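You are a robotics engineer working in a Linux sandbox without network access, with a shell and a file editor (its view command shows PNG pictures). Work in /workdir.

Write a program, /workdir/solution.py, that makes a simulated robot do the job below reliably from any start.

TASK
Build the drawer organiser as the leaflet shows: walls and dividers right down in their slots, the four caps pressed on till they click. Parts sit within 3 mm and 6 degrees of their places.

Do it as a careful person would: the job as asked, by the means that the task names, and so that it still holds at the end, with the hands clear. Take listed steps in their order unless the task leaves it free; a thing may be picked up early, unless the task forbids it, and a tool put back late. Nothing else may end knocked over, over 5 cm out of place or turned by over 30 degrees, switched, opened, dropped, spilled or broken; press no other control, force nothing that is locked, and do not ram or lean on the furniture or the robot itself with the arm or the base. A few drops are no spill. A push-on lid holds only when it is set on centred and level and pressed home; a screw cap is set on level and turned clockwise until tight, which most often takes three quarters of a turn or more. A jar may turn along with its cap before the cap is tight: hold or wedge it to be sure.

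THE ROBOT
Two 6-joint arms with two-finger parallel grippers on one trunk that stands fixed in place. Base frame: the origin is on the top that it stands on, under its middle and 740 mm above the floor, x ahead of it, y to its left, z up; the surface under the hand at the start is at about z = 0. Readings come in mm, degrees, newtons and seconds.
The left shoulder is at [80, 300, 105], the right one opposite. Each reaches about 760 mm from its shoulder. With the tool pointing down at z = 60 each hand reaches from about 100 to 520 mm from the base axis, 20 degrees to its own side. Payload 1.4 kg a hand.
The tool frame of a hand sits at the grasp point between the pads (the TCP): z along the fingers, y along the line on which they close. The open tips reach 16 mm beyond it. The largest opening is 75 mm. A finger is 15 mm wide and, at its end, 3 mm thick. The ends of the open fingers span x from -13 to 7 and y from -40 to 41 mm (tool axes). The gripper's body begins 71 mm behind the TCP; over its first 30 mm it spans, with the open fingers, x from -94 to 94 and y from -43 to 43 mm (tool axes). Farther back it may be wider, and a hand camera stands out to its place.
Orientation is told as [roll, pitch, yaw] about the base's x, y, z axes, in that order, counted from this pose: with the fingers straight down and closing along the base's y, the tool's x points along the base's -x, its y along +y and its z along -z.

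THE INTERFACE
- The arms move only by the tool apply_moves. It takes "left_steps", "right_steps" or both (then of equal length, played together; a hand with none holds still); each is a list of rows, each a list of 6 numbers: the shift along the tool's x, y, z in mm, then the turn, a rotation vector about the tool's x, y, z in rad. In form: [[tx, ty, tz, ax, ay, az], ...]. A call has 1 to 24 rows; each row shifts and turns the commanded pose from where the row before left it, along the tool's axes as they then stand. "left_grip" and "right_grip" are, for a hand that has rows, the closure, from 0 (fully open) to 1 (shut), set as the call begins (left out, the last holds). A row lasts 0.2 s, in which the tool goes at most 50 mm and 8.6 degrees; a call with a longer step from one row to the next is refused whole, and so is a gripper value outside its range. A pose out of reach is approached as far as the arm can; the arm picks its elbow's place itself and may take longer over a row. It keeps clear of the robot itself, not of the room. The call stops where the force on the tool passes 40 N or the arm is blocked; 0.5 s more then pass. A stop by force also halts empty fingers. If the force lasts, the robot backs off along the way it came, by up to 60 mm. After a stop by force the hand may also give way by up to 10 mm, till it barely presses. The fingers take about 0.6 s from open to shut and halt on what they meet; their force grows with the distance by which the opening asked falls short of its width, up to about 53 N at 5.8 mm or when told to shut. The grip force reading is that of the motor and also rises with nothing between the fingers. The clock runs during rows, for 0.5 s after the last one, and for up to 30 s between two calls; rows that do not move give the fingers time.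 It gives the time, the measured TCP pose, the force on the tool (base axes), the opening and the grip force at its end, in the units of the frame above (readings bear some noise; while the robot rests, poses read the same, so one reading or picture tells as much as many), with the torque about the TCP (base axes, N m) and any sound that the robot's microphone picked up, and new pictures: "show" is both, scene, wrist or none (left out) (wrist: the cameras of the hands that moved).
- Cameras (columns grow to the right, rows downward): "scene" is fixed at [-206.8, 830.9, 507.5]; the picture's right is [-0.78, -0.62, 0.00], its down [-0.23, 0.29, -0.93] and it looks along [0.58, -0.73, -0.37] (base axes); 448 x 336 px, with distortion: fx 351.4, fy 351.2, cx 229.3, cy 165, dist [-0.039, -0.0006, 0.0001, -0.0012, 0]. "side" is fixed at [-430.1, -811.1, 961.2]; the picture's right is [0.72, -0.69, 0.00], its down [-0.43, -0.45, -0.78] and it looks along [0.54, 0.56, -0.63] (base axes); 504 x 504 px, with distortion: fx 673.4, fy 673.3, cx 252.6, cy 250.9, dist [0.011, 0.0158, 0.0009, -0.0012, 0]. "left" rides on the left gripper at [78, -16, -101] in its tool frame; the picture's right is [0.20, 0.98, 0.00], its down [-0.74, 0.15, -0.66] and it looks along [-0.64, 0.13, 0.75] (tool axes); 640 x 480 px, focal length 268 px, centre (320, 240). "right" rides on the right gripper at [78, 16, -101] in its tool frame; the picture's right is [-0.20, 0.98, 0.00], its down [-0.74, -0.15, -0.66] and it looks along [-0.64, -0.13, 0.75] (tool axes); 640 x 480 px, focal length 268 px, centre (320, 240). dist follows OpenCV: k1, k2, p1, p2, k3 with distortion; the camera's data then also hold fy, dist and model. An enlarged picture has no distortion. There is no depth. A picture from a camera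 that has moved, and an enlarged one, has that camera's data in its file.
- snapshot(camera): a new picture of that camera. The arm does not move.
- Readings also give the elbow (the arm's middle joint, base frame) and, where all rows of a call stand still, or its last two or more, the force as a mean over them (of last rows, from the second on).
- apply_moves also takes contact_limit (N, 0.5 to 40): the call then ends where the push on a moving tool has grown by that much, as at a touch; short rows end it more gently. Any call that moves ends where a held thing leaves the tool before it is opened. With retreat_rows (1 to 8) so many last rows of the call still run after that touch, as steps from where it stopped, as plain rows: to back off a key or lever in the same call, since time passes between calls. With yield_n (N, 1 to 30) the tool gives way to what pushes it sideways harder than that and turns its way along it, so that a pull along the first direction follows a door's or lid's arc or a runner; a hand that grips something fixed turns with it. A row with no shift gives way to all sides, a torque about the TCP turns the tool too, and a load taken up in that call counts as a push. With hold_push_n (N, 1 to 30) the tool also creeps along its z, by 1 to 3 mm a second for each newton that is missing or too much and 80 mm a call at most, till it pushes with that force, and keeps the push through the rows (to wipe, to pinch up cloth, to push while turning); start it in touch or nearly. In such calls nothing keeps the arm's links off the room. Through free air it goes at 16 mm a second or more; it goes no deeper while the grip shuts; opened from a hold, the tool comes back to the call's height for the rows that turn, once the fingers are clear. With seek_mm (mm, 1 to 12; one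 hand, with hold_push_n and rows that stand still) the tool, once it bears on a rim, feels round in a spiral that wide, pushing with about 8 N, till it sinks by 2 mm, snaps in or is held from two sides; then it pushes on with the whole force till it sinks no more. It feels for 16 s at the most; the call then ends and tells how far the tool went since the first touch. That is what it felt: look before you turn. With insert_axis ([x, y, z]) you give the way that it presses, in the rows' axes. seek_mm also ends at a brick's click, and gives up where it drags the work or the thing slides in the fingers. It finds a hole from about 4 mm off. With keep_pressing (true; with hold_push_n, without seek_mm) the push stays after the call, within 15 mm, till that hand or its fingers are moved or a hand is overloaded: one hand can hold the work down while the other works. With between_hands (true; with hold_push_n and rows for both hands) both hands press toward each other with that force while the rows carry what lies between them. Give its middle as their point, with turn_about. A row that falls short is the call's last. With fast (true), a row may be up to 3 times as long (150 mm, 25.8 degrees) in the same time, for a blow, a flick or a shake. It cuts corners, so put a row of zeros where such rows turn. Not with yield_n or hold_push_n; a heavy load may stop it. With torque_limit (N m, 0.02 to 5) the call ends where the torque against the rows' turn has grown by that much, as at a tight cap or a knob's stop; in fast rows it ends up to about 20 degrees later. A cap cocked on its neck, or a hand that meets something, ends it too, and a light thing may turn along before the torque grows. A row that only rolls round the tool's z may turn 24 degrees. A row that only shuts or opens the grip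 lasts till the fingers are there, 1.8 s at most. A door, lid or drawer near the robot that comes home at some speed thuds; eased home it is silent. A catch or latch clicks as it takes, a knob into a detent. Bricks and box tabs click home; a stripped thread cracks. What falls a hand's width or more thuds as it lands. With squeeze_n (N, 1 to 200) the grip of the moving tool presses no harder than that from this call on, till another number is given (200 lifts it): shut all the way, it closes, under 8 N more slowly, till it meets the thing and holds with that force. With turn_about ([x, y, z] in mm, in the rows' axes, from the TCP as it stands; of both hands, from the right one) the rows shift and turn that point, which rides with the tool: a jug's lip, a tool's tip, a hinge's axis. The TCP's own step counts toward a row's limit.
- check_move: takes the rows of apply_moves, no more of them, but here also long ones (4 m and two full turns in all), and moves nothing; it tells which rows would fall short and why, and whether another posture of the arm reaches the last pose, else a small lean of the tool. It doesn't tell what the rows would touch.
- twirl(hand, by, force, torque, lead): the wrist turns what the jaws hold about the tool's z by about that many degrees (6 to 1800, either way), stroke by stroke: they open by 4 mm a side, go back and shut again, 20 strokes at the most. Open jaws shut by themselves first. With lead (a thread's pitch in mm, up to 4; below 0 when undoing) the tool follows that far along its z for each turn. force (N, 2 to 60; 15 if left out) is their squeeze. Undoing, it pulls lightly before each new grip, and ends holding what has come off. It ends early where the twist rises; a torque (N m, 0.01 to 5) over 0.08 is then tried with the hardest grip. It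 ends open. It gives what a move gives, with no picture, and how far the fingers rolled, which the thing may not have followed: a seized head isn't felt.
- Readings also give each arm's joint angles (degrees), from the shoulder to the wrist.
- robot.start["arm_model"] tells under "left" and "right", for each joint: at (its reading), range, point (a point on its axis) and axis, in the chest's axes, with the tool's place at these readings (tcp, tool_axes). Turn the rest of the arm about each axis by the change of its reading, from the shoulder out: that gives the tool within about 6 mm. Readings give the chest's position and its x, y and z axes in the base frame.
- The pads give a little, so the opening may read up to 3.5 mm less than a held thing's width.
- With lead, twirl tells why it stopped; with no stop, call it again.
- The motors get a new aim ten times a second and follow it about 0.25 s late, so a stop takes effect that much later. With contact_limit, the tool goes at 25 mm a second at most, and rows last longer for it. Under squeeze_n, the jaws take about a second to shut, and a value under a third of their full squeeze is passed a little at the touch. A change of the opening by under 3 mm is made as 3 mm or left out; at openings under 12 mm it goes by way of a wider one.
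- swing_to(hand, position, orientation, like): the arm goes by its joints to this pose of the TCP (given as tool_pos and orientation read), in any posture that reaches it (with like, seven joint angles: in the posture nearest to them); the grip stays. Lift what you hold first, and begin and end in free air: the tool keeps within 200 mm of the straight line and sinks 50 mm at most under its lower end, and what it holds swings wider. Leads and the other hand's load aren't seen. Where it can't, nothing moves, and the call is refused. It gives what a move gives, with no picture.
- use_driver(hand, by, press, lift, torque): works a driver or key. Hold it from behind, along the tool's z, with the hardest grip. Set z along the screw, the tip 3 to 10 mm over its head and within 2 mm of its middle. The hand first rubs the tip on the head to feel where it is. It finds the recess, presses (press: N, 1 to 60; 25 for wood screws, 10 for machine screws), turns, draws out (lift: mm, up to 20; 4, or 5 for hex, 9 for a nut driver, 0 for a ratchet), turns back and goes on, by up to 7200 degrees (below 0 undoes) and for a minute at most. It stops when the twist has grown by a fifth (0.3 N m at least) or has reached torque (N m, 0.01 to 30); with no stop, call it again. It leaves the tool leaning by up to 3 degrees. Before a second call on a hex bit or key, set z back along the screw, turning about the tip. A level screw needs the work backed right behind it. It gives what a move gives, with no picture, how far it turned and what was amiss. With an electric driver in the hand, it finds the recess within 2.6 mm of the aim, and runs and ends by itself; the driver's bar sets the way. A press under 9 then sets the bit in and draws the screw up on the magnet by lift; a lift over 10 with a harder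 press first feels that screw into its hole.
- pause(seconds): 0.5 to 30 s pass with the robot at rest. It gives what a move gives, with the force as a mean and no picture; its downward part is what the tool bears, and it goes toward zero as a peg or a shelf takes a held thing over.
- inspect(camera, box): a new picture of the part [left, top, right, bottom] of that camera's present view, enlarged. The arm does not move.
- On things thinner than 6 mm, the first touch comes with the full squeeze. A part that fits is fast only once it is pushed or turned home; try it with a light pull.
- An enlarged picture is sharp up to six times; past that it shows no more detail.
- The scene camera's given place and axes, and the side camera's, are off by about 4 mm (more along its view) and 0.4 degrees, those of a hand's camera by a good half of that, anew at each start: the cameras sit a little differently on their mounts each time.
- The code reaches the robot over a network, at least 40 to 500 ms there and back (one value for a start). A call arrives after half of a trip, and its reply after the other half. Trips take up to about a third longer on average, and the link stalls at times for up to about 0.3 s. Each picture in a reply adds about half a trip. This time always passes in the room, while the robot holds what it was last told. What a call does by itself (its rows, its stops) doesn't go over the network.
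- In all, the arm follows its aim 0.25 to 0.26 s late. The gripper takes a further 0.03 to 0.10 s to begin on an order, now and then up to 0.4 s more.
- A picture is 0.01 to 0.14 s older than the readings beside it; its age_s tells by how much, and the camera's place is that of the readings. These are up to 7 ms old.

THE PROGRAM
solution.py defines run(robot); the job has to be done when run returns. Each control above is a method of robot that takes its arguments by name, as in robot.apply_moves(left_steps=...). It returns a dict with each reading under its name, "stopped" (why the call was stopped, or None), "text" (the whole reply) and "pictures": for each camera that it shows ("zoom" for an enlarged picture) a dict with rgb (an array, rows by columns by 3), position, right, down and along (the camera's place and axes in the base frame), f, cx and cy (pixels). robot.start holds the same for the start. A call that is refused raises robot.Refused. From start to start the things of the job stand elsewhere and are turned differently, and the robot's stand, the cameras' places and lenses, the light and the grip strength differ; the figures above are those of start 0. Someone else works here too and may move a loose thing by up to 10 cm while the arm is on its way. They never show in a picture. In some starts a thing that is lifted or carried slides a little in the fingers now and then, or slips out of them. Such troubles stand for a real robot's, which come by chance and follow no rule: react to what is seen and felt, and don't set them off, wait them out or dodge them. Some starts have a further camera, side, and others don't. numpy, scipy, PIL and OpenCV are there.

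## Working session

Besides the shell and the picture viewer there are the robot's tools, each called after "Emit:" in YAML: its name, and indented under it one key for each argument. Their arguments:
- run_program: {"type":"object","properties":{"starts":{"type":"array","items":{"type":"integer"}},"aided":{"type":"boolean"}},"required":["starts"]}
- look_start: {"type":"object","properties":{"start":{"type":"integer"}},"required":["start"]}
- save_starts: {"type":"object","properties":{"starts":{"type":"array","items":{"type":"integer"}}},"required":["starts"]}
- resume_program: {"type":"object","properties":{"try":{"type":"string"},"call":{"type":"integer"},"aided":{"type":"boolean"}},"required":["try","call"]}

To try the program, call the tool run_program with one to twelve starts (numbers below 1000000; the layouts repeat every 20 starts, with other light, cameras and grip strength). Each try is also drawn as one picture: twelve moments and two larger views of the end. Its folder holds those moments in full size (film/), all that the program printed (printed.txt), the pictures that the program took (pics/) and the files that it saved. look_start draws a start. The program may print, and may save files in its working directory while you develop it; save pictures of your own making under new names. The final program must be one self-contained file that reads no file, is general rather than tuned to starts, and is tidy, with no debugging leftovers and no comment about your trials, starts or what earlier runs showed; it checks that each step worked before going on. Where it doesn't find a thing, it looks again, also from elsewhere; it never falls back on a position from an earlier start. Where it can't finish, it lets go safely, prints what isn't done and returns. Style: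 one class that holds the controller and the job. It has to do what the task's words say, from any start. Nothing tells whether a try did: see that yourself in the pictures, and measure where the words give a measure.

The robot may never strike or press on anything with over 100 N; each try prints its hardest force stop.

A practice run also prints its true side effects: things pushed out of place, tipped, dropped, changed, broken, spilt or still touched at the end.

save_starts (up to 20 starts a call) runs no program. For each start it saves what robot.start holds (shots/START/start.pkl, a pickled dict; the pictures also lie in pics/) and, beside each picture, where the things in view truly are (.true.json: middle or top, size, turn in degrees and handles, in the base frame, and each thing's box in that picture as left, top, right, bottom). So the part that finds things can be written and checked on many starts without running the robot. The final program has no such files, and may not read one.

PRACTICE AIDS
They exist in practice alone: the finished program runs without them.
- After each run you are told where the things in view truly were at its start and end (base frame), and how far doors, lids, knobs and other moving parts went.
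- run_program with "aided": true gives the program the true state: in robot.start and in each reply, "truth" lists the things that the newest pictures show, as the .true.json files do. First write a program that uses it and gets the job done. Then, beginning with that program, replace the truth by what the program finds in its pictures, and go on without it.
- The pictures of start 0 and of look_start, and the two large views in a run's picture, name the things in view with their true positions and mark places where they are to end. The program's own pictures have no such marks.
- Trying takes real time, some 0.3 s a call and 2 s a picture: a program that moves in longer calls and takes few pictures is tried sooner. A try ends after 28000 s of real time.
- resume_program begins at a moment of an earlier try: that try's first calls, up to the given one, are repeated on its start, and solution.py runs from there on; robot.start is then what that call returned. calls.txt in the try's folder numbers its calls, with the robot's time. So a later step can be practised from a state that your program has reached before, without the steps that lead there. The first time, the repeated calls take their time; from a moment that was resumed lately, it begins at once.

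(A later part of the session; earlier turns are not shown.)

Emit:
run_program:
  starts: [144,145,146,153,158,154,147,150]
  aided: true

```text
start 144: the program ran to its end; ended at 1858 s after 878 calls; force stops 0; side effects: none; picture: runs/036_start144/film.png
truly, at the start (base frame, mm): organiser bottom middle [371.0, -158.0, 6.0], turned -1.0 degrees; corner post middle [355.0, 248.0, 41.0], turned -90.0 degrees; corner post middle [355.0, 186.0, 41.0], turned -90.0 degrees; corner post middle [393.0, 7.0, 18.0], turned 29.0 degrees; corner post middle [319.0, 56.0, 37.0], turned 90.0 degrees; long organiser wall middle [198.0, 155.0, 37.0], turned -90.0 degrees; short organiser wall middle [239.0, -365.0, 37.0], turned 5.0 degrees; long organiser wall middle [244.0, 155.0, 37.0], turned -90.0 degrees; short organiser wall middle [243.0, -412.0, 37.0], turned 5.0 degrees; long divider middle [288.0, 155.0, 37.0], turned -90.0 degrees; cross divider middle [247.0, -460.0, 37.0], turned 5.0 degrees; cross divider middle [250.0, -508.0, 37.0], turned 5.0 degrees; cross divider middle [254.0, -556.0, 37.0], turned 5.0 degrees; post cap middle [451.0, 240.0, 18.0], turned 85.0 degrees; post cap middle [420.0, 186.0, 19.0], turned -90.0 degrees; post cap middle [383.0, 136.0, 18.0], turned 122.0 degrees
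truly, at the end (base frame, mm): organiser bottom middle [371.0, -158.0, 6.0], turned -1.0 degrees; corner post middle [492.0, -248.0, 35.0], turned 89.0 degrees; corner post middle [496.0, -72.0, 35.0], turned 179.0 degrees; corner post middle [250.0, -67.0, 35.0], turned -91.0 degrees; corner post middle [246.0, -243.0, 35.0], turned -1.0 degrees; long organiser wall middle [374.0, -70.0, 40.0], turned 179.0 degrees; short organiser wall middle [494.0, -161.0, 40.0], turned -91.0 degrees; long organiser wall middle [369.0, -246.0, 40.0], turned 179.0 degrees; short organiser wall middle [248.0, -155.0, 40.0], turned 89.0 degrees; long divider middle [371.0, -158.0, 40.0], turned 179.0 degrees; cross divider middle [441.0, -160.0, 40.0], turned -91.0 degrees; cross divider middle [387.0, -159.0, 40.0], turned 89.0 degrees; cross divider middle [325.0, -157.0, 40.0], turned 89.0 degrees; post cap middle [250.0, -67.0, 68.0], turned -1.0 degrees; post cap middle [246.0, -243.0, 68.0], turned -91.0 degrees; post cap middle [492.0, -248.0, 68.0], turned 89.0 degrees
The organiser is built.
failed 2

start 145: the program ran to its end; ended at 1770 s after 813 calls; force stops 0; side effects: none; picture: runs/036_start145/film.png
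truly, at the start (base frame, mm): organiser bottom middle [393.0, 20.0, 6.0], turned -176.0 degrees; corner post middle [405.0, 448.0, 41.0], turned -90.0 degrees; corner post middle [405.0, 386.0, 41.0], turned -90.0 degrees; corner post middle [443.0, 232.0, 41.0], turned 159.0 degrees; corner post middle [438.0, 280.0, 41.0], turned -21.0 degrees; long organiser wall middle [248.0, 355.0, 37.0], turned -90.0 degrees; short organiser wall middle [341.0, -155.0, 37.0], turned 4.0 degrees; long organiser wall middle [294.0, 355.0, 37.0], turned -90.0 degrees; short organiser wall middle [344.0, -203.0, 37.0], turned 4.0 degrees; long divider middle [340.0, 355.0, 37.0], turned -90.0 degrees; cross divider middle [347.0, -251.0, 37.0], turned 4.0 degrees; cross divider middle [351.0, -298.0, 37.0], turned 4.0 degrees; cross divider middle [354.0, -346.0, 37.0], turned 4.0 degrees; post cap middle [470.0, 448.0, 19.0], turned -90.0 degrees; post cap middle [501.0, 386.0, 18.0], turned 59.0 degrees; post cap middle [527.0, 277.0, 15.0], turned 97.0 degrees
truly, at the end (base frame, mm): organiser bottom middle [393.0, 20.0, 6.0], turned -176.0 degrees; corner post middle [264.0, 98.0, 35.0], turned -86.0 degrees; corner post middle [277.0, -77.0, 35.0], turned 4.0 degrees; corner post middle [523.0, -59.0, 35.0], turned 94.0 degrees; corner post middle [510.0, 117.0, 35.0], turned -176.0 degrees; long organiser wall middle [400.0, -68.0, 40.0], turned -176.0 degrees; short organiser wall middle [516.0, 29.0, 40.0], turned -86.0 degrees; long organiser wall middle [387.0, 108.0, 40.0], turned -176.0 degrees; short organiser wall middle [270.0, 11.0, 40.0], turned 94.0 degrees; long divider middle [394.0, 20.0, 40.0], turned -176.0 degrees; cross divider middle [464.0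, 26.0, 40.0], turned 94.0 degrees; cross divider middle [410.0, 21.0, 40.0], turned 94.0 degrees; cross divider middle [348.0, 17.0, 40.0], turned 94.0 degrees; post cap middle [277.0, -77.0, 68.0], turned -176.0 degrees; post cap middle [510.0, 117.0, 68.0], turned 94.0 degrees; post cap middle [264.0, 98.0, 68.0], turned 94.0 degrees
The organiser is built.
failed 0

start 146: the program ran to its end; ended at 1941 s after 880 calls; force stops 0; side effects: none; picture: runs/036_start146/film.png
truly, at the start (base frame, mm): organiser bottom middle [355.0, -167.0, 6.0], turned 3.0 degrees; corner post middle [405.0, 248.0, 41.0], turned -90.0 degrees; corner post middle [405.0, 186.0, 41.0], turned -90.0 degrees; corner post middle [365.0, 93.0, 21.0], turned 18.0 degrees; corner post middle [455.0, -7.0, 12.0], turned 60.0 degrees; long organiser wall middle [248.0, 155.0, 37.0], turned -90.0 degrees; short organiser wall middle [282.0, -345.0, 37.0], turned 10.0 degrees; long organiser wall middle [294.0, 155.0, 37.0], turned -90.0 degrees; short organiser wall middle [290.0, -392.0, 37.0], turned 10.0 degrees; long divider middle [340.0, 155.0, 37.0], turned -90.0 degrees; cross divider middle [298.0, -440.0, 37.0], turned 10.0 degrees; cross divider middle [307.0, -487.0, 37.0], turned 10.0 degrees; cross divider middle [315.0, -534.0, 37.0], turned 10.0 degrees; post cap middle [470.0, 248.0, 19.0], turned -90.0 degrees; post cap middle [433.0, 146.0, 17.0], turned -8.0 degrees; post cap middle [470.0, 124.0, 19.0], turned -90.0 degrees
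truly, at the end (base frame, mm): organiser bottom middle [356.0, -167.0, 6.0], turned 3.0 degrees; corner post middle [483.0, -249.0, 35.0], turned 93.0 degrees; corner post middle [474.0, -73.0, 35.0], turned -177.0 degrees; corner post middle [228.0, -85.0, 35.0], turned -87.0 degrees; corner post middle [237.0, -261.0, 35.0], turned 3.0 degrees; long organiser wall middle [351.0, -79.0, 40.0], turned -177.0 degrees; short organiser wall middle [479.0, -162.0, 40.0], turned 93.0 degrees; long organiser wall middle [360.0, -256.0, 40.0], turned -177.0 degrees; short organiser wall middle [232.0, -174.0, 40.0], turned 93.0 degrees; long divider middle [356.0, -168.0, 40.0], turned -177.0 degrees; cross divider middle [425.0, -165.0, 40.0], turned 93.0 degrees; cross divider middle [372.0, -167.0, 40.0], turned 93.0 degrees; cross divider middle [310.0, -170.0, 40.0], turned 93.0 degrees; post cap middle [228.0, -85.0, 68.0], turned -177.0 degrees; post cap middle [474.0, -73.0, 68.0], turned 3.0 degrees; post cap middle [483.0, -249.0, 68.0], turned 93.0 degrees
The organiser is built.
failed 2

start 153: the program ran to its end; ended at 1981 s after 797 calls; force stops 0; side effects: none; picture: runs/036_start153/film.png
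truly, at the start (base frame, mm): organiser bottom middle [400.0, 18.0, 6.0], turned 10.0 degrees; corner post middle [361.0, 406.0, 41.0], turned -95.0 degrees; corner post middle [355.0, 344.0, 41.0], turned -95.0 degrees; corner post middle [350.0, 282.0, 41.0], turned -95.0 degrees; corner post middle [368.0, 231.0, 41.0], turned -120.0 degrees; long organiser wall middle [196.0, 327.0, 37.0], turned -95.0 degrees; short organiser wall middle [293.0, -213.0, 37.0], turned 0.0 degrees; long organiser wall middle [242.0, 323.0, 37.0], turned -95.0 degrees; short organiser wall middle [294.0, -261.0, 37.0], turned 0.0 degrees; long divider middle [288.0, 319.0, 37.0], turned -95.0 degrees; cross divider middle [294.0, -309.0, 37.0], turned 0.0 degrees; cross divider middle [294.0, -357.0, 37.0], turned 0.0 degrees; cross divider middle [294.0, -405.0, 37.0], turned 0.0 degrees; post cap middle [401.0, 404.0, 18.0], turned 66.0 degrees; post cap middle [420.0, 338.0, 19.0], turned -95.0 degrees; post cap middle [414.0, 277.0, 19.0], turned -95.0 degrees
truly, at the end (base frame, mm): organiser bottom middle [400.0, 18.0, 6.0], turned 10.0 degrees; corner post middle [294.0, -90.0, 35.0], turned 10.0 degrees; corner post middle [264.0, 84.0, 35.0], turned -80.0 degrees; corner post middle [507.0, 126.0, 35.0], turned -170.0 degrees; corner post middle [536.0, -48.0, 35.0], turned 100.0 degrees; long organiser wall middle [386.0, 105.0, 40.0], turned -170.0 degrees; short organiser wall middle [522.0, 39.0, 40.0], turned -80.0 degrees; long organiser wall middle [415.0, -69.0, 40.0], turned -170.0 degrees; short organiser wall middle [279.0, -2.0, 40.0], turned 100.0 degrees; long divider middle [400.0, 19.0, 40.0], turned -170.0 degrees; cross divider middle [416.0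, 22.0, 40.0], turned -80.0 degrees; cross divider middle [355.0, 11.0, 40.0], turned 100.0 degrees; cross divider middle [469.0, 31.0, 40.0], turned 100.0 degrees; post cap middle [294.0, -90.0, 68.0], turned 10.0 degrees; post cap middle [264.0, 84.0, 68.0], turned -170.0 degrees; post cap middle [507.0, 126.0, 68.0], turned -80.0 degrees
The organiser is built.
failed 0

start 158: the program ran to its end; ended at 1861 s after 872 calls; force stops 0; side effects: none; picture: runs/036_start158/film.png
truly, at the start (base frame, mm): organiser bottom middle [443.0, -26.0, 6.0], turned -179.0 degrees; corner post middle [443.0, 407.0, 41.0], turned -141.0 degrees; corner post middle [514.0, 143.0, 32.0], turned 84.0 degrees; corner post middle [452.0, 153.0, 12.0], turned 91.0 degrees; corner post middle [379.0, 217.0, 41.0], turned 92.0 degrees; long organiser wall middle [248.0, 305.0, 37.0], turned -90.0 degrees; short organiser wall middle [361.0, -200.0, 37.0], turned -8.0 degrees; long organiser wall middle [294.0, 305.0, 37.0], turned -90.0 degrees; short organiser wall middle [355.0, -247.0, 37.0], turned -8.0 degrees; long divider middle [340.0, 305.0, 37.0], turned -90.0 degrees; cross divider middle [348.0, -295.0, 37.0], turned -8.0 degrees; cross divider middle [342.0, -342.0, 37.0], turned -8.0 degrees; cross divider middle [335.0, -390.0, 37.0], turned -8.0 degrees; post cap middle [493.0, 408.0, 17.0], turned -2.0 degrees; post cap middle [446.0, 341.0, 17.0], turned 12.0 degrees; post cap middle [521.0, 299.0, 14.0], turned -93.0 degrees
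truly, at the end (base frame, mm): organiser bottom middle [412.0, -21.0, 6.0], turned -180.0 degrees; corner post middle [289.0, 66.0, 35.0], turned -90.0 degrees; corner post middle [535.0, 68.0, 35.0], turned -180.0 degrees; corner post middle [290.0, -110.0, 35.0], turned 0.0 degrees; corner post middle [536.0, -108.0, 35.0], turned 91.0 degrees; long organiser wall middle [412.0, 67.0, 40.0], turned -180.0 degrees; short organiser wall middle [535.0, -20.0, 40.0], turned -90.0 degrees; long organiser wall middle [413.0, -109.0, 40.0], turned -180.0 degrees; short organiser wall middle [289.0, -22.0, 40.0], turned 90.0 degrees; long divider middle [412.0, -21.0, 40.0], turned -180.0 degrees; cross divider middle [482.0, -20.0, 40.0], turned 90.0 degrees; cross divider middle [428.0, -21.0, 40.0], turned 90.0 degrees; cross divider middle [366.0, -21.0, 40.0], turned 90.0 degrees; post cap middle [290.0, -110.0, 68.0], turned -2.0 degrees; post cap middle [536.0, -108.0, 68.0], turned 91.0 degrees; post cap middle [289.0, 66.0, 68.0], turned -89.0 degrees
The organiser is built.
failed 0

start 154: the program ran to its end; ended at 2089 s after 974 calls; force stops 0; side effects: none; picture: runs/036_start154/film.png
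truly, at the start (base frame, mm): organiser bottom middle [427.0, -179.0, 6.0], turned 0.0 degrees; corner post middle [405.0, 248.0, 41.0], turned -90.0 degrees; corner post middle [571.0, 19.0, 32.0], turned 106.0 degrees; corner post middle [405.0, 124.0, 41.0], turned -90.0 degrees; corner post middle [369.0, 48.0, 37.0], turned -1.0 degrees; long organiser wall middle [248.0, 155.0, 37.0], turned -90.0 degrees; short organiser wall middle [262.0, -355.0, 37.0], turned 11.0 degrees; long organiser wall middle [294.0, 155.0, 37.0], turned -90.0 degrees; short organiser wall middle [271.0, -402.0, 37.0], turned 11.0 degrees; long divider middle [338.0, 155.0, 37.0], turned -90.0 degrees; cross divider middle [281.0, -449.0, 37.0], turned 11.0 degrees; cross divider middle [290.0, -496.0, 37.0], turned 11.0 degrees; cross divider middle [299.0, -543.0, 37.0], turned 11.0 degrees; post cap middle [470.0, 248.0, 19.0], turned -90.0 degrees; post cap middle [470.0, 186.0, 19.0], turned -90.0 degrees; post cap middle [470.0, 124.0, 19.0], turned -90.0 degrees
truly, at the end (base frame, mm): organiser bottom middle [389.0, -138.0, 6.0], turned 3.0 degrees; corner post middle [262.0, -55.0, 35.0], turned -87.0 degrees; corner post middle [516.0, -220.0, 35.0], turned 93.0 degrees; corner post middle [508.0, -44.0, 35.0], turned -177.0 degrees; corner post middle [270.0, -231.0, 35.0], turned 3.0 degrees; long organiser wall middle [385.0, -50.0, 40.0], turned -177.0 degrees; short organiser wall middle [266.0, -143.0, 40.0], turned 93.0 degrees; long organiser wall middle [393.0, -225.0, 40.0], turned -177.0 degrees; short organiser wall middle [512.0, -132.0, 40.0], turned 93.0 degrees; long divider middle [389.0, -138.0, 40.0], turned -178.0 degrees; cross divider middle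 [459.0, -135.0, 40.0], turned 93.0 degrees; cross divider middle [405.0, -137.0, 40.0], turned 93.0 degrees; cross divider middle [343.0, -140.0, 40.0], turned 93.0 degrees; post cap middle [516.0, -220.0, 68.0], turned -87.0 degrees; post cap middle [262.0, -55.0, 68.0], turned -178.0 degrees; post cap middle [508.0, -44.0, 68.0], turned 2.0 degrees
The organiser is built.
failed 2

start 147: the program ran to its end; ended at 2573 s after 1145 calls; force stops 0; side effects: none; picture: runs/036_start147/film.png
truly, at the start (base frame, mm): organiser bottom middle [440.0, 56.0, 6.0], turned 89.0 degrees; corner post middle [405.0, 448.0, 41.0], turned -90.0 degrees; corner post middle [405.0, 386.0, 41.0], turned -90.0 degrees; corner post middle [405.0, 324.0, 41.0], turned -90.0 degrees; corner post middle [405.0, 262.0, 41.0], turned -90.0 degrees; long organiser wall middle [248.0, 355.0, 37.0], turned -90.0 degrees; short organiser wall middle [333.0, -158.0, 37.0], turned 12.0 degrees; long organiser wall middle [294.0, 355.0, 37.0], turned -90.0 degrees; short organiser wall middle [343.0, -205.0, 37.0], turned 12.0 degrees; long divider middle [340.0, 355.0, 37.0], turned -90.0 degrees; cross divider middle [352.0, -252.0, 37.0], turned 12.0 degrees; cross divider middle [362.0, -299.0, 37.0], turned 12.0 degrees; cross divider middle [372.0, -346.0, 37.0], turned 12.0 degrees; post cap middle [451.0, 465.0, 18.0], turned 60.0 degrees; post cap middle [500.0, 370.0, 18.0], turned -62.0 degrees; post cap middle [470.0, 324.0, 19.0], turned -90.0 degrees
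truly, at the end (base frame, mm): organiser bottom middle [440.0, 56.0, 6.0], turned 89.0 degrees; corner post middle [355.0, 180.0, 35.0], turned -91.0 degrees; corner post middle [531.0, 177.0, 35.0], turned 179.0 degrees; corner post middle [525.0, -69.0, 35.0], turned 89.0 degrees; corner post middle [349.0, -65.0, 35.0], turned -1.0 degrees; long organiser wall middle [352.0, 57.0, 40.0], turned 89.0 degrees; short organiser wall middle [437.0, -67.0, 40.0], turned -1.0 degrees; long organiser wall middle [528.0, 54.0, 40.0], turned 89.0 degrees; short organiser wall middle [443.0, 179.0, 40.0], turned -1.0 degrees; long divider middle [440.0, 56.0, 40.0], turned 89.0 degrees; cross divider middle [438.0, -14.0, 40.0], turned -1.0 degrees; cross divider middle [439.0, 40.0, 40.0], turned -1.0 degrees; cross divider middle [441.0, 102.0, 40.0], turned -1.0 degrees; post cap middle [525.0, -69.0, 68.0], turned -91.0 degrees; post cap middle [531.0, 177.0, 68.0], turned -91.0 degrees; post cap middle [349.0, -65.0, 68.0], turned -91.0 degrees
The organiser is built.
failed 1

start 150: the program ran to its end; ended at 1206 s after 467 calls; force stops 0; side effects: none; picture: runs/036_start150/film.png
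truly, at the start (base frame, mm): organiser bottom middle [334.0, -109.0, 6.0], turned -169.0 degrees; corner post middle [369.0, 274.0, 21.0], turned -28.0 degrees; corner post middle [430.0, 31.0, 19.0], turned -79.0 degrees; corner post middle [405.0, 174.0, 41.0], turned -90.0 degrees; corner post middle [382.0, 81.0, 41.0], turned 82.0 degrees; long organiser wall middle [248.0, 205.0, 37.0], turned -90.0 degrees; short organiser wall middle [325.0, -311.0, 37.0], turned 0.0 degrees; long organiser wall middle [294.0, 205.0, 37.0], turned -90.0 degrees; short organiser wall middle [325.0, -359.0, 37.0], turned 0.0 degrees; long divider middle [338.0, 205.0, 37.0], turned -90.0 degrees; cross divider middle [325.0, -407.0, 37.0], turned 0.0 degrees; cross divider middle [326.0, -455.0, 37.0], turned 0.0 degrees; cross divider middle [326.0, -503.0, 37.0], turned 0.0 degrees; post cap middle [524.0, 273.0, 9.0], turned -179.0 degrees; post cap middle [382.0, 235.0, 17.0], turned -31.0 degrees; post cap middle [470.0, 174.0, 19.0], turned -90.0 degrees
truly, at the end (base frame, mm): organiser bottom middle [334.0, -109.0, 6.0], turned -169.0 degrees; corner post middle [229.0, -218.0, 35.0], turned 11.0 degrees; corner post middle [413.0, 40.0, 12.0], turned -19.0 degrees; corner post middle [471.0, -173.0, 35.0], turned 101.0 degrees; corner post middle [438.0, 0.0, 35.0], turned -169.0 degrees; long organiser wall middle [248.0, 205.0, 37.0], turned -90.0 degrees; short organiser wall middle [325.0, -311.0, 37.0], turned 0.0 degrees; long organiser wall middle [294.0, 205.0, 37.0], turned -90.0 degrees; short organiser wall middle [325.0, -359.0, 37.0], turned 0.0 degrees; long divider middle [338.0, 205.0, 37.0], turned -90.0 degrees; cross divider middle [325.0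, -407.0, 37.0], turned 0.0 degrees; cross divider middle [326.0, -455.0, 37.0], turned 0.0 degrees; cross divider middle [326.0, -503.0, 37.0], turned 0.0 degrees; post cap middle [524.0, 273.0, 9.0], turned -179.0 degrees; post cap middle [382.0, 235.0, 17.0], turned -31.0 degrees; post cap middle [470.0, 174.0, 19.0], turned -90.0 degrees
Stopped: no progress after many tries
Not done: post, long wall, long wall, short wall, short wall, long divider, cross divider, cross divider, cross divider, cap, cap, cap, cap
failed 1
```

```bash
cd /workdir; cd dev; cat sy.py; python3 sy.py 036_start150 | cut -c1-220 | tail -70
```

```text
# sy.py RUN [from [to]] [-v]: condensed say.txt
import re,sys,glob
a=[x for x in sys.argv[1:] if x!='-v']; v='-v' in sys.argv
lo=int(a[1]) if len(a)>1 else 0; hi=int(a[2]) if len(a)>2 else 10**6
for d in sorted(glob.glob('/workdir/runs/'+a[0]+'*')):
    print('==',d[14:]); on=lo==0
    for l in open(d+'/say.txt'):
        m=re.match(r'PLAN (\d+)',l)
        if m: on=lo<=int(m.group(1))<hi
        if on and (v or not l.startswith(('lower','over','in ','plate','grip miss','width','witness','rack')) and not (l.startswith('hold') and 'SLID' not in l)): print(re.sub(r' +',' ',l.strip()).replace('[ ','[')[:130])
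== 036_start150
examine post [381.7 78.5 41.1] q 0.85 mg 74.68 col 0.88 tilt 0.19
examine post [370.5 271.9 22.1] q 0.80 mg 46.30 col 0.75 tilt 90.79
examine post [428.4 28.7 20.5] q 0.70 mg 52.65 col 0.74 tilt 76.59
examine post [368.5 267.8 24.7] q 0.30 mg 2.64 col 0.62 tilt 8.08
examine post [371. 271.8 22.6] q 0.87 mg 51.26 col 0.74 tilt 90.51
examine post [405.2 171.4 42.4] q 0.89 mg 80.32 col 0.73 tilt 0.41
examine cap [378. 236. 24.3] q 0.65 mg 7.21 col 0.69 tilt 139.58
examine cap [525.9 270. 10.4] q 0.76 mg 43.76 col 0.75 tilt 179.12
examine cap [471.1 170.7 18.5] q 0.84 mg 121.48 col 0.91 tilt 3.75
examine cap [495.4 95.6 17.8] q 0.87 mg 92.57 col 0.89 tilt 40.81
examine cap [525.9 269.6 10.4] q 0.77 mg 79.82 col 0.83 tilt 178.98
direction [6.3 21. ]
checkpoint postpost 166 t7 cpu37
PLAN 166 post loose [382. 79. 18.] -> [-123. -88.] left put 2.50 t7 cpu37
sight post left q 0.84 263 [0.4 0.3 0.1 0.2 0.2 0.3]
PLAN 173 post held [382. 79. 18.] -> [-123. -88.] left put 1.62 t8 cpu38
seat post 0.87 0.87 474 [0.2]
PLAN 218 post loose [405. 172. 19.] -> [-123. 88.] left set down 6.47 t10 cpu46
sight post left q 0.97 155 [0.5 0.6 -0.6 0.3 -0.1 0.8]
PLAN 228 post held [406. 172. 19.] -> [-123. 88.] left set down 5.89 t11 cpu49
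PLAN 239 post loose [181. 56. 9.] -> [-123. 88.] right put 1.39 t11 cpu53
sight post right q 0.85 261 [-0.9 1.8 0.7 0.1 0.2 0.1]
PLAN 247 post held [180. 57. 10.] -> [-123. 88.] right put 0.86 t12 cpu53
PLAN 262 post loose [435. 50. 15.] -> [123. 88.] left hand over 10.87 t12 cpu58
sight post left q 0.19 167 [-4.9 1.1 1.1 3.4 1. 5. ]
FAILED 266
examine post [436.3 -2.2 35.5] q 0.93 mg 68.86 col 0.90 tilt 0.18
PLAN 274 post loose [382. 292. 22.] -> [123. 88.] left hand over 12.94 t13 cpu63
sight post left q 0.87 244 [-1.9 -0.4 -0. 0.2 1.9 -0. ]
PLAN 280 post held [380. 292. 22.] -> [123. 88.] left hand over 10.14 t13 cpu66
sight post right q 0.67 355 [0.3 -0.2 -0.2 -0.2 -0.6 0.2]
PLAN 295 post held [458. 90. 197.] -> [123. 88.] right put 0.82 t14 cpu66
examine post [436.6 -2.9 35.8] q 0.93 mg 59.30 col 0.94 tilt 0.17
examine post [436.7 -2.8 36.3] q 0.95 mg 60.64 col 0.93 tilt 0.11
examine post [437. -3. 35.5] q 0.91 mg 69.21 col 0.93 tilt 0.21
examine post [437. -2.4 36.1] q 0.95 mg 67.81 col 0.89 tilt 0.23
examine post [436.1 -2.3 36. ] q 0.96 mg 55.42 col 0.85 tilt 0.12
examine post [437.1 -3. 36.1] q 0.93 mg 71.13 col 0.85 tilt 0.21
examine post [436.8 -2.9 36. ] q 0.95 mg 59.95 col 0.93 tilt 0.33
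examine post [436.9 -3.6 36. ] q 0.92 mg 57.95 col 0.93 tilt 0.25
examine post [437.4 -2.8 35.9] q 0.87 mg 54.41 col 0.83 tilt 0.11
examine post [436.8 -2.6 36.1] q 0.90 mg 58.03 col 0.91 tilt 0.11
examine post [437. -3. 36.3] q 0.93 mg 64.62 col 0.89 tilt 0.09
examine post [436.3 -2.5 36.2] q 0.91 mg 70.74 col 0.88 tilt 0.10
examine post [437. -3.2 35.6] q 0.90 mg 60.64 col 0.95 tilt 0.20
examine post [437.1 -3.3 35.7] q 0.94 mg 64.91 col 0.89 tilt 0.14
examine post [436.4 -2.4 36.4] q 0.93 mg 41.01 col 0.89 tilt 0.27
examine post [436.5 -1.9 35.9] q 0.85 mg 58.94 col 0.86 tilt 0.18
examine post [436.5 -2.4 36.4] q 0.93 mg 34.47 col 0.89 tilt 0.19
examine post [437.4 -3.5 36.5] q 0.94 mg 62.48 col 0.93 tilt 0.06
examine post [436.5 -2.5 36.4] q 0.88 mg 19.67 col 0.93 tilt 0.25
examine post [436.7 -2.6 36.2] q 0.95 mg 62.57 col 0.89 tilt 0.06
examine post [436.9 -2.7 35.8] q 0.92 mg 50.95 col 0.86 tilt 0.12
examine post [436.5 -2.6 35.7] q 0.95 mg 42.87 col 0.89 tilt 0.23
examine post [436.3 -2.8 35.7] q 0.92 mg 64.72 col 0.85 tilt 0.06
examine post [437.1 -2.8 36.3] q 0.89 mg 21.83 col 0.90 tilt 0.17
checkpoint end 467 t22 cpu185
```

View /workdir/runs/036_start150/film.png

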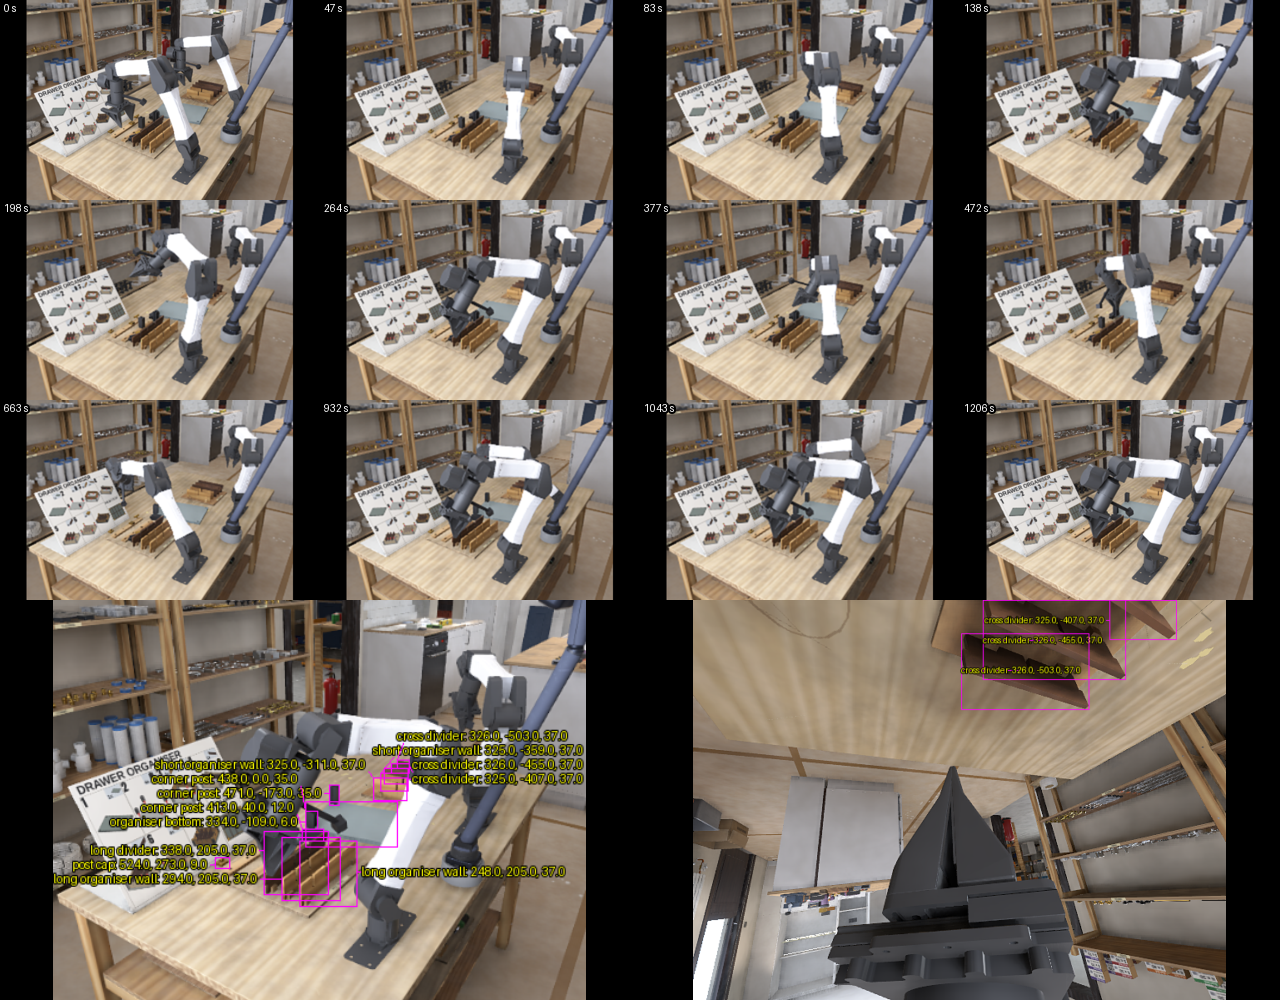

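```bash
cd /workdir/dev; cat src/c_z_find.py
```

```text
# ---------------------------------------------------------------------------------------------
# Finding things

TABLE = np.array([(130, -620), (680, 620)])


def on_table(count, random):
    """Random upright poses all over the table."""
    return shift(*random.uniform(*TABLE, (count, 2)).T) @ turn("z", random.uniform(-180, 180, count))


def in_batches(score, poses, *arguments):
    return np.concatenate([score(poses[i:i + 4000], *arguments) for i in range(0, len(poses), 4000)])


def panel_colour(view):
    """Where the view shows wood that is darker and warmer than the table's."""
    bright, blue, _ = np.moveaxis(chroma(view) - view.tint, 2, 0)
    return (blue < -.13) | ((bright < -.45) & (blue < .1))


def find_rack(views, rack, load, room, random):
    """The fit of a loaded rack, wherever the room is free."""
    shape = joined([(rack, EYE)] + [(SHAPES[kind], T) for kind, T in load])
    tops = shape.points[shape.points[:, 2] > 60]
    tops = tops[random.choice(len(tops), 50)] - [0, 0, 4]
    layers = [soften(view, panel_colour(view), 3) for view in views]
    poses = on_table(120000, random)
    poses = poses[clearance(room, poses, np.array([(0, 0, 30, 50)]), False) > 0]
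    colour = in_batches(lambda poses: cover(views, layers, tops, poses), poses)
    poses, _ = climb(lambda poses, slack: support(views, shape, poses, slack),
                     poses[np.argsort(-colour)[:4000]], shape.middle, doubts(12, 12, 0, 0, 0, 3), 6, 24, 40)
    moves = np.array([shift(x, y) @ turn("z", yaw) for x, y, yaw in product(
        (-30, 0, 30), (-94, -47, 0, 47, 94), (0, 180))])
    poses, _ = climb(lambda poses, slack: support(views, shape, poses, slack), poses[0] @ moves,
                     shape.middle, doubts(8, 2, 0, 0, 0, .5, poses[0]), 4, 30, 30)
    # Walls are yellower than dividers, which tells which way round the second rack stands.
    tones = [soften(view, .5 + (chroma(view) - view.tint)[..., 2], 1) for view in views]
    first, last = (cover(views, tones, np.linspace((-70, 0, 50), (70, 0, 50), 20), poses[:1] @ T)[0]
                   for _, T in (load[0], load[-1]))
    flip = turn("z", 180 * (first < last and load[0][0] == "short wall"))
    return refine(views, shape, poses[0] @ flip, doubts(2, 2, .5, .2, .2, .5))


def find_leaflet(views, random):
    """The pose of the leaflet's stand, or None."""
    def paper(view):
        bright, blue, _ = np.moveaxis(chroma(view) - view.tint, 2, 0)
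        return cv2.blur(np.float32((blue > .17) & (bright > -.12)), (9, 9)) > .25

    layers = [soften(view, paper(view), 4) for view in views]
    middle = SHEET.points.mean(0)
    inside, outside = (middle + (SHEET.points[::3] - middle) * scale for scale in (.92, 1.1))

    def score(poses, _=0):
        return cover(views, layers, inside, poses) - cover(views, layers, outside, poses)

    poses = shift(60) @ on_table(20000, random)
    poses, scores = climb(score, poses[np.argsort(-in_batches(score, poses))[:20]], middle,
                          doubts(25, 25, 0, 0, 0, 8), 0)
    if scores[0] > .1:
        return locate(views, SHEET, poses[0], doubts(15, 5, .5, .2, .2, 2, poses[0])).pose
    return None


def own_colour(view, kind):
    """Where the view shows this kind's colour."""
    if kind not in SMALL:
        return panel_colour(view)
    if kind == "cap":
        return goldness(view) > .6
    bright, blue, _ = np.moveaxis(chroma(view) - view.tint, 2, 0)
    return (bright < -.4) & (blue - .4 * bright > .36) & (blue > -.12)


def find_spots(views, kind, room):
    """Where the views agree on this kind's colour outside the room's solids; best first."""
    heights = (8, 16, 26, 38, 50) if kind == "post" else (5, 12, 18, 24)
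    grid = np.float32(np.stack(np.meshgrid(*(np.arange(*ends, 5) for ends in TABLE.T), heights), -1))
    points = grid.reshape(-1, 3)
    votes, voters = np.zeros((2, len(points)))
    for view in views:
        layer = cv2.blur(np.float32(own_colour(view, kind)), (5, 5))
        free = look_up(view, view.free, points)
        votes, voters = votes + free * look_up(view, layer, points), voters + free
    index = np.flatnonzero((votes > 1.2) & (votes > .3 * voters))
    index = index[clearance(room, pose(position=points[index]), np.zeros((1, 4)), False) > 0]
    points, voters = points[index], voters[index]
    for view in views:
        voters -= hidden(room, view.pose[None, :3, 3], points) * look_up(view, view.free, points)
    share = np.minimum(votes[index], voters) / (voters + .5)
    spots = []
    while len(points) and len(spots) < 12:
        near = norm(points[:, None] - points) < 12 if len(points) < 3000 else np.eye(len(points), dtype=bool)
        best = (near @ (share ** 4)).argmax()
        if share[near[best]].max() < .5:
            break
        spots.append(np.average(points[near[best]], 0, share[near[best]] ** 4))
        keep = norm(points - spots[-1]) > (30 if kind == "post" else 20)
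        points, share = points[keep], share[keep]
    return spots


def likeness(views, kind):
    """A score for poses of a post or cap, from its edges and from its colour."""
    shape, shown = OUTLINES[kind], [showing(view, kind) for view in views]
    layers = [soften(view, own_colour(view, kind), view.focal / 150) for view in views]
    low, high = shape.solids[0]
    body = np.array(list(product(*np.linspace(low + 1.5, high - 1.5, 3).T)) + [(0, 0, -5)] * 3)

    def score(poses, slack):
        sunk = np.maximum(-3 - carry(poses, body)[..., 2].min(1), 0)
        return (support(shown, shape, poses, slack) / (1 + sunk / 5)
                * np.maximum(cover(views, layers, body, poses) - .3, .01))
    return score


def mean_pose(poses, middle):
    centre = carry(poses[0], middle[None])[0]
    return twist(untwist(poses @ inverse(poses[0]), centre).mean(0), centre) @ poses[0]


def decide(views, kind, poses, ways, others):
    """The best fit from these poses. Its margin tells how much more speaks for it than for the
    part lying there any of these other ways round."""
    best = max((judge(views, kind, T, others) for T in poses), key=lambda fit: fit.evidence)
    fits = sorted([best] + [judge(views, kind, best.pose @ way, others) for way in ways],
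                  key=lambda fit: -fit.evidence)
    fits[0].margin = fits[0].evidence - fits[1].evidence
    return fits[0]


def ways_round(shape, yaws):
    body = shape.solids[0].mean(0)
    return np.array([shift(*body) @ turn("x", over) @ turn("z", yaw) @ shift(*-body)
                     for over, yaw in product((0, 180), yaws)])


def find_small(views, kind, centre, others, random):
    """The fit of a post or cap that lies anyhow near centre."""
    shape, count = SHAPES[kind], 5000
    faces = np.array([EYE, turn("x", 90), turn("x", 90), turn("x", 180)])[random.integers(4, size=count)]
    turns = np.vstack([turn("z", random.uniform(0, 360, count)) @ faces
                       @ turn("z", 90 * random.integers(4, size=count)),
                       pose(Rotation.random(count, random_state=random).as_matrix())])
    middles = centre + random.normal(size=(2 * count, 3)) * (10 if kind == "post" else 4)
    poses = pose(position=middles) @ turns @ shift(*-shape.middle)
    score, ways = likeness(views, kind), ways_round(shape, (0, 90, 180, 270))
    poses, _ = climb(score, poses, shape.middle, doubts(4, 4, 4, 12, 12, 12), 5, 60, 40, 3)
    poses, _ = climb(score, poses, shape.middle, doubts(2, 2, 2, 6, 6, 6), 2.5, 12, 60, 4)
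    poses, _ = climb(score, (poses[:4, None] @ ways).reshape(-1, 4, 4), shape.middle,
                     doubts(2, 2, 2, 3, 3, 3), 2, 32, 40, 5)
    fit = decide(views, kind, poses[:3], ways[1:] if kind == "post" else ways[4:5], others)
    fit.colour = score(fit.pose[None], 1e3)[0] + .3
    if kind == "cap":
        fit.pose = fit_each(views, shape, fit.pose, others).pose
    return fit


def find_panel(views, kind, guesses, others, random):
    """The fit of a panel that lies anyhow, most likely at or below one of the guessed poses."""
    shape, room, count = SHAPES[kind], make_room(others), 80000
    layers = []
    for view in views:
        layer = np.float32(panel_colour(view))
        for solid, T in ((solid, T) for other, T in others for solid in other.solids):
            corners = carry(T, corners_of(solid))
            pixels, depths = project(view, corners)
            if corners[:, 2].max() > 50 and depths.min() > 30:
                cv2.fillPoly(layer, [cv2.convexHull(np.int32(pixels))], .55)
        layers.append(soften(view, layer, view.focal / 100))
    low, high = shape.solids[0]
    face = np.array(list(product(np.linspace(low[0] + 8, high[0] - 8, 8), [0], (7, 27.5, 48))))

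    def colour(poses):
        gap = clearance(room, poses, np.c_[face, np.full(len(face), 2)], False, 1)
        sunk = np.maximum(-2 - carry(poses, face)[..., 2].min(1), 0)
        return np.maximum(cover(views, layers, face, poses) - .2, .01) / (1 + sunk / 5) / (1.3 - .3 * gap)

    def score(poses, slack):
        return support(views, shape, poses, slack) * colour(poses) ** .5

    middles = np.c_[random.uniform(*TABLE, (count, 2)), 3 + random.exponential(18, count)]
    middles[::2, :2] = middle_of(shape, guesses[0])[:2] + random.normal(size=(count // 2, 2)) * 60
    rolls = random.choice([-90, 90], count) + random.normal(size=count) * random.choice([4, 15, 60], count)
    poses = (pose(position=middles) @ turn("z", random.uniform(0, 360, count))
             @ turn("y", random.normal(size=count) * random.choice([2, 10], count))
             @ turn("x", rolls) @ shift(*-shape.middle))
    poses = poses[np.argsort(-in_batches(colour, poses))[:3000]]
    nearby = [T @ twist(random.normal(size=(400, 6)) @ doubts(15, 4, 8, 5, 3, 2).T) for T in guesses]
    poses, _ = climb(score, np.vstack([poses, guesses, *nearby]), shape.middle,
                     doubts(9, 9, 6, 5, 5, 4), 7, 40, 50, 4)
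    ways = ways_round(shape, (0, 180) if len(ALIKE[kind]) == 1 else (0,))
    poses, _ = climb(score, (poses[:8, None] @ ways).reshape(-1, 4, 4), shape.middle,
                     doubts(4, 4, 3, 2, 2, 1.5), 3, 16, 60, 6)
    fit = decide(views, kind, poses[:3], ways[1:], others)
    fit.colour = colour(fit.pose[None])[0] + .3
    return fit


def peg_evidence(view, T):
    """How much it speaks for a cap's pose that its near face looks smooth, or shows the peg."""
    eye = carry(inverse(T), view.pose[None, :3, 3])[0]
    facing = (eye[2] - 4.5) / norm(eye)
    face = np.array(list(product(np.arange(-6, 6.1), np.arange(-6, 6.1), [9 * (facing > 0)])))
    points, shown = carry(T, face), showing(view, "cap")
    gold = look_up(view, shown.image[..., 0] * view.free, points) > 108
    if abs(facing) < .45 or gold.mean() < .97:
        return 0
    pixels = np.float32(project(view, points)[0]).reshape(13, 13, 2)
    patch = np.log(cv2.remap(view.image[..., 1], pixels, None, cv2.INTER_LINEAR) + 8)
    rough = np.std(patch - cv2.GaussianBlur(patch, (0, 0), 2.5))
    return 20 * np.clip(np.log(rough / .04 + 1e-3), -1, 1) * -np.sign(facing)


def fit_each(views, shape, T, others):
    """Fits the pose to all views, and then to each, since they may disagree a little."""
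    T = refine(views, shape, T, doubts(1.5, 1.5, 1.5, 2, 2, 2), others, (8, 5, 3)).pose
    fits = [refine([view], shape, T, doubts(1, 1, 1, .5, .5, .5), others, (6, 4, 2, 2)) for view in views]
    hits, count = sum(fit.quality * fit.count for fit in fits), sum(fit.count for fit in fits)
    poses = np.array([fit.pose for fit in fits if fit.count * len(fits) >= count / 4])
    return Record(pose=mean_pose(poses, shape.middle), each=fits, quality=hits / max(count, 1),
                  count=count, evidence=hits - .3 * count)


def judge(views, kind, T, others):
    fit = fit_each([showing(view, kind) for view in views], OUTLINES[kind], T, others)
    if kind == "cap":
        fit.evidence += sum(peg_evidence(view, each.pose) for view, each in zip(views, fit.each))
    return fit
```

```bash
cd /workdir/dev; cat src/d_grasps.py; tail -12 ../runs/036_start150/log.txt | cut -c1-250
```

```text
# ---------------------------------------------------------------------------------------------
# Room for the hand, and ways to hold each kind of part

FINGER = np.array([(x, r, z, r) for z, r, low, high, count in (
    (14.5, 1.5, -6.5, 4, 4), (10, 2, -10, 4, 4), (5, 2.5, -14, 3.5, 4), (-1, 3, -19, 3, 5),
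    (-8, 4, -24, 2.5, 5), (-17, 5.5, -30, 1, 5), (-28, 7.5, -39, -1, 4), (-40, 10, -50, -3.5, 4),
    (-55, 12, -93, -5.5, 6)) for x in np.linspace(low, high, count)])
PALM = np.array([(x, y, -73, 12) for x in np.linspace(-90, -4, 5) for y in (-33, -11, 11, 33)]
                + [(-44, 0, z, 38) for z in (-105, -135, -165)] + [(15, 0, -120, 14), (45, 0, -120, 14)])
PAD = np.array([(x, 0, z) for x in (-5.5, -2.5, .5, 3.5) for z in np.arange(-9.5, 16, 3)])
PAD_CELL = 9.0  # mm^2 of pad for each of its points


def hand_spheres(hand, opening):
    """Rows of x, y, z and radius in the tool's frame."""
    finger = FINGER + [0, opening / 2, 0, 0]
    return np.vstack([finger, finger * [1, -1, 1, 1], PALM, [82, -16 * SIDE[hand], -105, 20]])


def make_room(pieces):
    """The solids of (shape, pose) pairs, ready for distance queries."""
    return Record(frames=np.array([inverse(T @ shift(*box.mean(0))) for shape, T in pieces
                                   for box in shape.solids], np.float32).reshape(-1, 4, 4),
                  halves=np.array([(box[1] - box[0]) / 2 for shape, _ in pieces
                                   for box in shape.solids], np.float32).reshape(-1, 3))


def clearance(room, poses, spheres, table=True, enough=40):
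    """For each pose, the least gap between the spheres and the room's solids or the table."""
    centres, radii = carry(np.float32(poses), np.float32(spheres[:, :3])), np.float32(spheres[:, 3])
    least = np.minimum((centres[..., 2] - radii).min(-1) if table else enough, enough) + 0 * poses[:, 0, 0]
    if not len(poses):
        return least
    low, high = centres.min((0, 1)), centres.max((0, 1))
    for frame, half in zip(room.frames, room.halves):
        middle = inverse(frame)[:3, 3]
        reach = np.abs(frame[:3, :3]).T @ half + radii.max() + enough
        if (middle + reach > low).all() and (middle - reach < high).all():
            x, y, z = (np.abs(centres @ frame[k, :3] + frame[k, 3]) - half[k] for k in range(3))
            gap = (np.sqrt(np.maximum(x, 0) ** 2 + np.maximum(y, 0) ** 2 + np.maximum(z, 0) ** 2)
                   + np.minimum(np.maximum(np.maximum(x, y), z), 0))
            least = np.minimum(least, (gap - radii).min(-1))
    return least


def hidden(room, eyes, targets):
    """Whether one of the room's solids lies between each eye and its target."""
    out = np.zeros(np.broadcast_shapes(eyes.shape, targets.shape)[:-1], bool)
    for frame, half in zip(room.frames, room.halves):
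        out |= blocked(carry(frame, eyes), carry(frame, targets), np.array([[-half, half]]))
    return out


def sphere_gaps(fixed, poses, spheres):
    """For each pose, the least gap between the spheres, moved by it, and the fixed ones."""
    fixed, spheres, gaps = np.float32(fixed), np.float32(spheres), [np.zeros(0)]
    for first in range(0, len(poses), 200):
        centres = carry(np.float32(poses[first:first + 200]), spheres[:, :3])
        squares = ((centres ** 2).sum(-1)[..., None] + (fixed[:, :3] ** 2).sum(-1)
                   - 2 * centres @ fixed[:, :3].T)
        gaps.append((np.sqrt(np.abs(squares)) - spheres[:, 3:] - fixed[:, 3]).min((1, 2)))
    return np.concatenate(gaps)


def behind_spheres(spheres, eyes, targets):
    """Whether one of the spheres lies between each eye and its target."""
    ways, centres = np.float32(eyes - targets), np.float32(spheres[:, :3] - targets[:, None])
    along = np.einsum("etk,tsk->ets", ways / norm(ways)[..., None], centres)
    return ((along > 0) & (along < norm(ways)[..., None])
            & ((centres ** 2).sum(-1) - along ** 2 < spheres[:, 3] ** 2)).any(-1)


def widths(kind, grasps):
    """How wide the part is between the pads."""
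    return np.ptp(SHAPES[kind].solids, (0, 1))[np.abs(grasps[..., :3, 1]).argmax(-1)]


def grasp_family(kind, frames, spots, tilts, wanted):
    """Tool poses in the part's frame that close along the y of the frames, on spots of their x
    and z, with the cost of each grip; wanted is the pad area that holds well."""
    shape = SHAPES[kind]
    poses = np.array([frame @ shift(x, 0, z) @ turn("y", tilt) @ DOWN @ shift(z=-11)
                      for (x, z), frame, tilt in product(spots, frames, tilts)])
    boxes, inner = shape.solids if kind in SMALL else shape.boxes, widths(kind, poses[0]) / 2 - 2
    pads = np.array([carry(poses, PAD + [0, side * inner, 0])[:, :, None] for side in (-1, 1)])
    area = PAD_CELL * ((pads > boxes[:, 0]) & (pads < boxes[:, 1])).all(-1).any(-1).sum(-1).min(0)
    palm = clearance(make_room([(shape, EYE)]), poses, hand_spheres("left", 0)[2 * len(FINGER):], False)
    lever = norm((carry(poses, np.array([[0, 0, 5]]))[:, 0] - shape.middle)[:, :2])
    keep = (area > .5 * wanted) & (palm > 6)
    return poses[keep], (3 * np.maximum(0, 1 - area / wanted) + (lever / 70) ** 2)[keep]


def make_grasps(kind):
    """Posts and caps are taken by their sides or their ends; panels by their faces or their edges."""
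    if kind in SMALL:
        heights, wanted = ((12, 22, 32, 42), 230) if kind == "post" else ((3, 4.5, 6, 7.5, 9), 110)
        ends = shift(*SHAPES[kind].middle) @ turn("x", (-90, 90))
        families = [(turn("z", (0, 90, 180, 270)), product([0], heights), range(-180, 180, 10), wanted),
                    (ends, [(0, 0), (3, 0), (-3, 0), (0, 3), (0, -3)], range(-180, 180, 15), .75 * wanted)]
    else:
        along, sides = np.arange(-105, 106, 15), turn("z", (0, 180))
        along = along[np.abs(along) < SHAPES[kind].radius - 15]
        flat = [shift(z=27.5) @ turn("x", over) @ side for over in (-90, 90) for side in sides]
        families = [(sides, product(along, (28, 38)), range(-60, 61, 10), 280),
                    (sides, product(along[::2], [17]), range(140, 221, 20), 280),
                    (flat, product(along[np.abs(along) < 65], (1.5, 3.5, 5, 6.5)), range(-45, 46, 15), 70)]
    poses, costs = zip(*(grasp_family(kind, *family) for family in families))
    return Record(poses=np.vstack(poses), cost=np.concatenate(costs))


def way_out(tools):
    """The steepest direction in which open fingers can slide off what lies between them."""
    way = [0, 0, 1] - tools[..., 2, 1, None] * tools[..., :3, 1] - .01 * tools[..., :3, 2]
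    return way / norm(way)[..., None]


def squared(hold, shape):
    """The hold once the pads have turned the part flat against them and centred it."""
    face = hold[:3, np.abs(hold[1, :3]).argmax()]
    middle = middle_of(shape, hold)
    return twist(np.r_[0, -middle[1], 0, np.cross(face * np.sign(face[1]), [0, 1, 0])], middle) @ hold


def apart(shape, A, B):
    """The farthest that a point of the shape lies apart in two poses."""
    return norm(carry(A, shape.points) - carry(B, shape.points)).max(-1)


GRASPS = {kind: make_grasps(kind) for kind in PLACES}


# The robot's own feet and its camera mast.
ROBOT = block_shape(*([(15, y - 40, 0), (105, y + 40, 150)] for y in (-300, 300)),
                    *([(15, y - 105, 0), (105, y + 105, 10)] for y in (-300, 300)),
                    [(-60, -60, 0), (90, 60, 130)], [(-60, -40, 0), (50, 40, 400)])
REST = np.array([55, -25, 105, 70, 0, 0])
MIRROR = {"left": np.ones(6), "right": np.array([-1, 1, 1, 1, -1, -1])}

# Joint angles of the left arm from which it sees the middle of the table, and all of its half.
CALIBRATION_POSES = np.array([(-20, 3, 78, 70, -30, 102), (-42, 10, 76, 78, -20, 105),
                              (-45, -15, 110, 78, 0, 0), (-70, 0, 75, 76, 42, -102),
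                              (-28, -10, 82, 80, 33, -95)])
OVERVIEW_POSES = np.array([(5, -10, 82, 80, 33, -95), (-28, -10, 82, 80, 33, -95),
                           (-20, 3, 78, 70, -30, 102), (10, -8, 85, 75, -28, 105),
                           (35, -8, 85, 75, -28, 105)])

# The tallest that small things stand, and the space that counts as taken before it has been seen.
CLUTTER = 76
UNSEEN = block_shape([(120, -700, 0), (800, 700, CLUTTER)], [(480, -700, 0), (800, 700, 290)])

# How far a hand stands off to look at what it will grip, and what a regrip costs in a plan.
STAND_OFF = 38
SET_DOWN, HANDOVER, DETOUR = 4, 7, 25

# How many moves in a row may pass without a part going in.
PATIENCE = 24

LEAN = 10
DITHER = np.array([(0, 0), (1.3, 0), (-1.3, 0), (0, 0), (0, 1.3), (0, -1.3),
                   (0, 0), (-1.6, 1), (1.6, -1), (0, 0), (-1.6, -1), (1.6, 1)])
456 inspect  2.11 times; it has an f, cx and cy of its own
457 apply_moves right rows 17 pos [316.8, 16.8, 127.2] F [0.4, 1.1, 0.8] M [-0.03, -0.06, 0.04] w 0.0 J [65.1, 24.2, 0.0, 81.1, 59.3, 121.3, -20.1] right joints allow a turn about the tool's z of: [140.0, -100.0]
458 inspect  3.08 times; it has an f, cx and cy of its own
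459 apply_moves right rows 13 pos [451.8, -1.2, 131.3] F [-2.0, -1.9, -1.1] M [-0.03, -0.03, -0.01] w 0.0 J [44.2, 44.3, 0.0, 43.9, 71.7, 104.2, -25.7] right joints allow a turn about the tool's z of: [150.0, -90.0]
460 inspect  1.95 times; it has an f, cx and cy of its own
461 apply_moves right rows 21 pos [442.1, 57.6, 128.1] F [1.7, 1.3, 0.7] M [-0.04, 0.06, 0.03] w 0.0 J [45.7, 38.2, 0.0, 55.9, 60.1, 111.5, 67.1] right joints allow a turn about the tool's z of: [50.0, -190.0]
462 inspect  2.05 times; it has an f, cx and cy of its own
463 apply_moves right rows 24 pos [481.6, -11.4, 123.2] F [4.1, 3.4, 2.4] M [-0.05, 0.03, -0.04] w 0.0 J [34.1, 34.6, 0.0, 62.5, 55.2, 77.1, -53.9] right joints allow a turn about the tool's z of: [180.0, -60.0]
464 apply_moves right rows 6 pos [493.4, -10.7, 127.5] F [-1.1, 0.2, -0.1] M [-0.01, -0.04, -0.01] w 0.0 J [32.5, 34.4, 0.0, 63.0, 54.9, 72.3, -71.0] right joints allow a turn about the tool's z of: [190.0, -40.0]
465 inspect  1.90 times; it has an f, cx and cy of its own
466 apply_moves right rows 24 pos [362.8, -430.0, 213.8] F [-1.1, 0.2, -1.9] M [-0.02, -0.06, 0.05] w 0.0 J [-23.4, -3.3, 0.0, 89.8, 64.2, 83.2, -25.7] right joints allow a turn about the tool's z of: [150.0, -90.0]
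467 apply_moves right rows 16 pos [189.6, -482.2, 215.2] F [0.4, 0.9, -0.1] M [0.01, -0.02, 0.04] w 0.0 J [-54.8, -24.5, 0.0, 104.9, 69.7, 89.7, 0.0] right joints allow a turn about the tool's z of: [130.0, -130.0]
```

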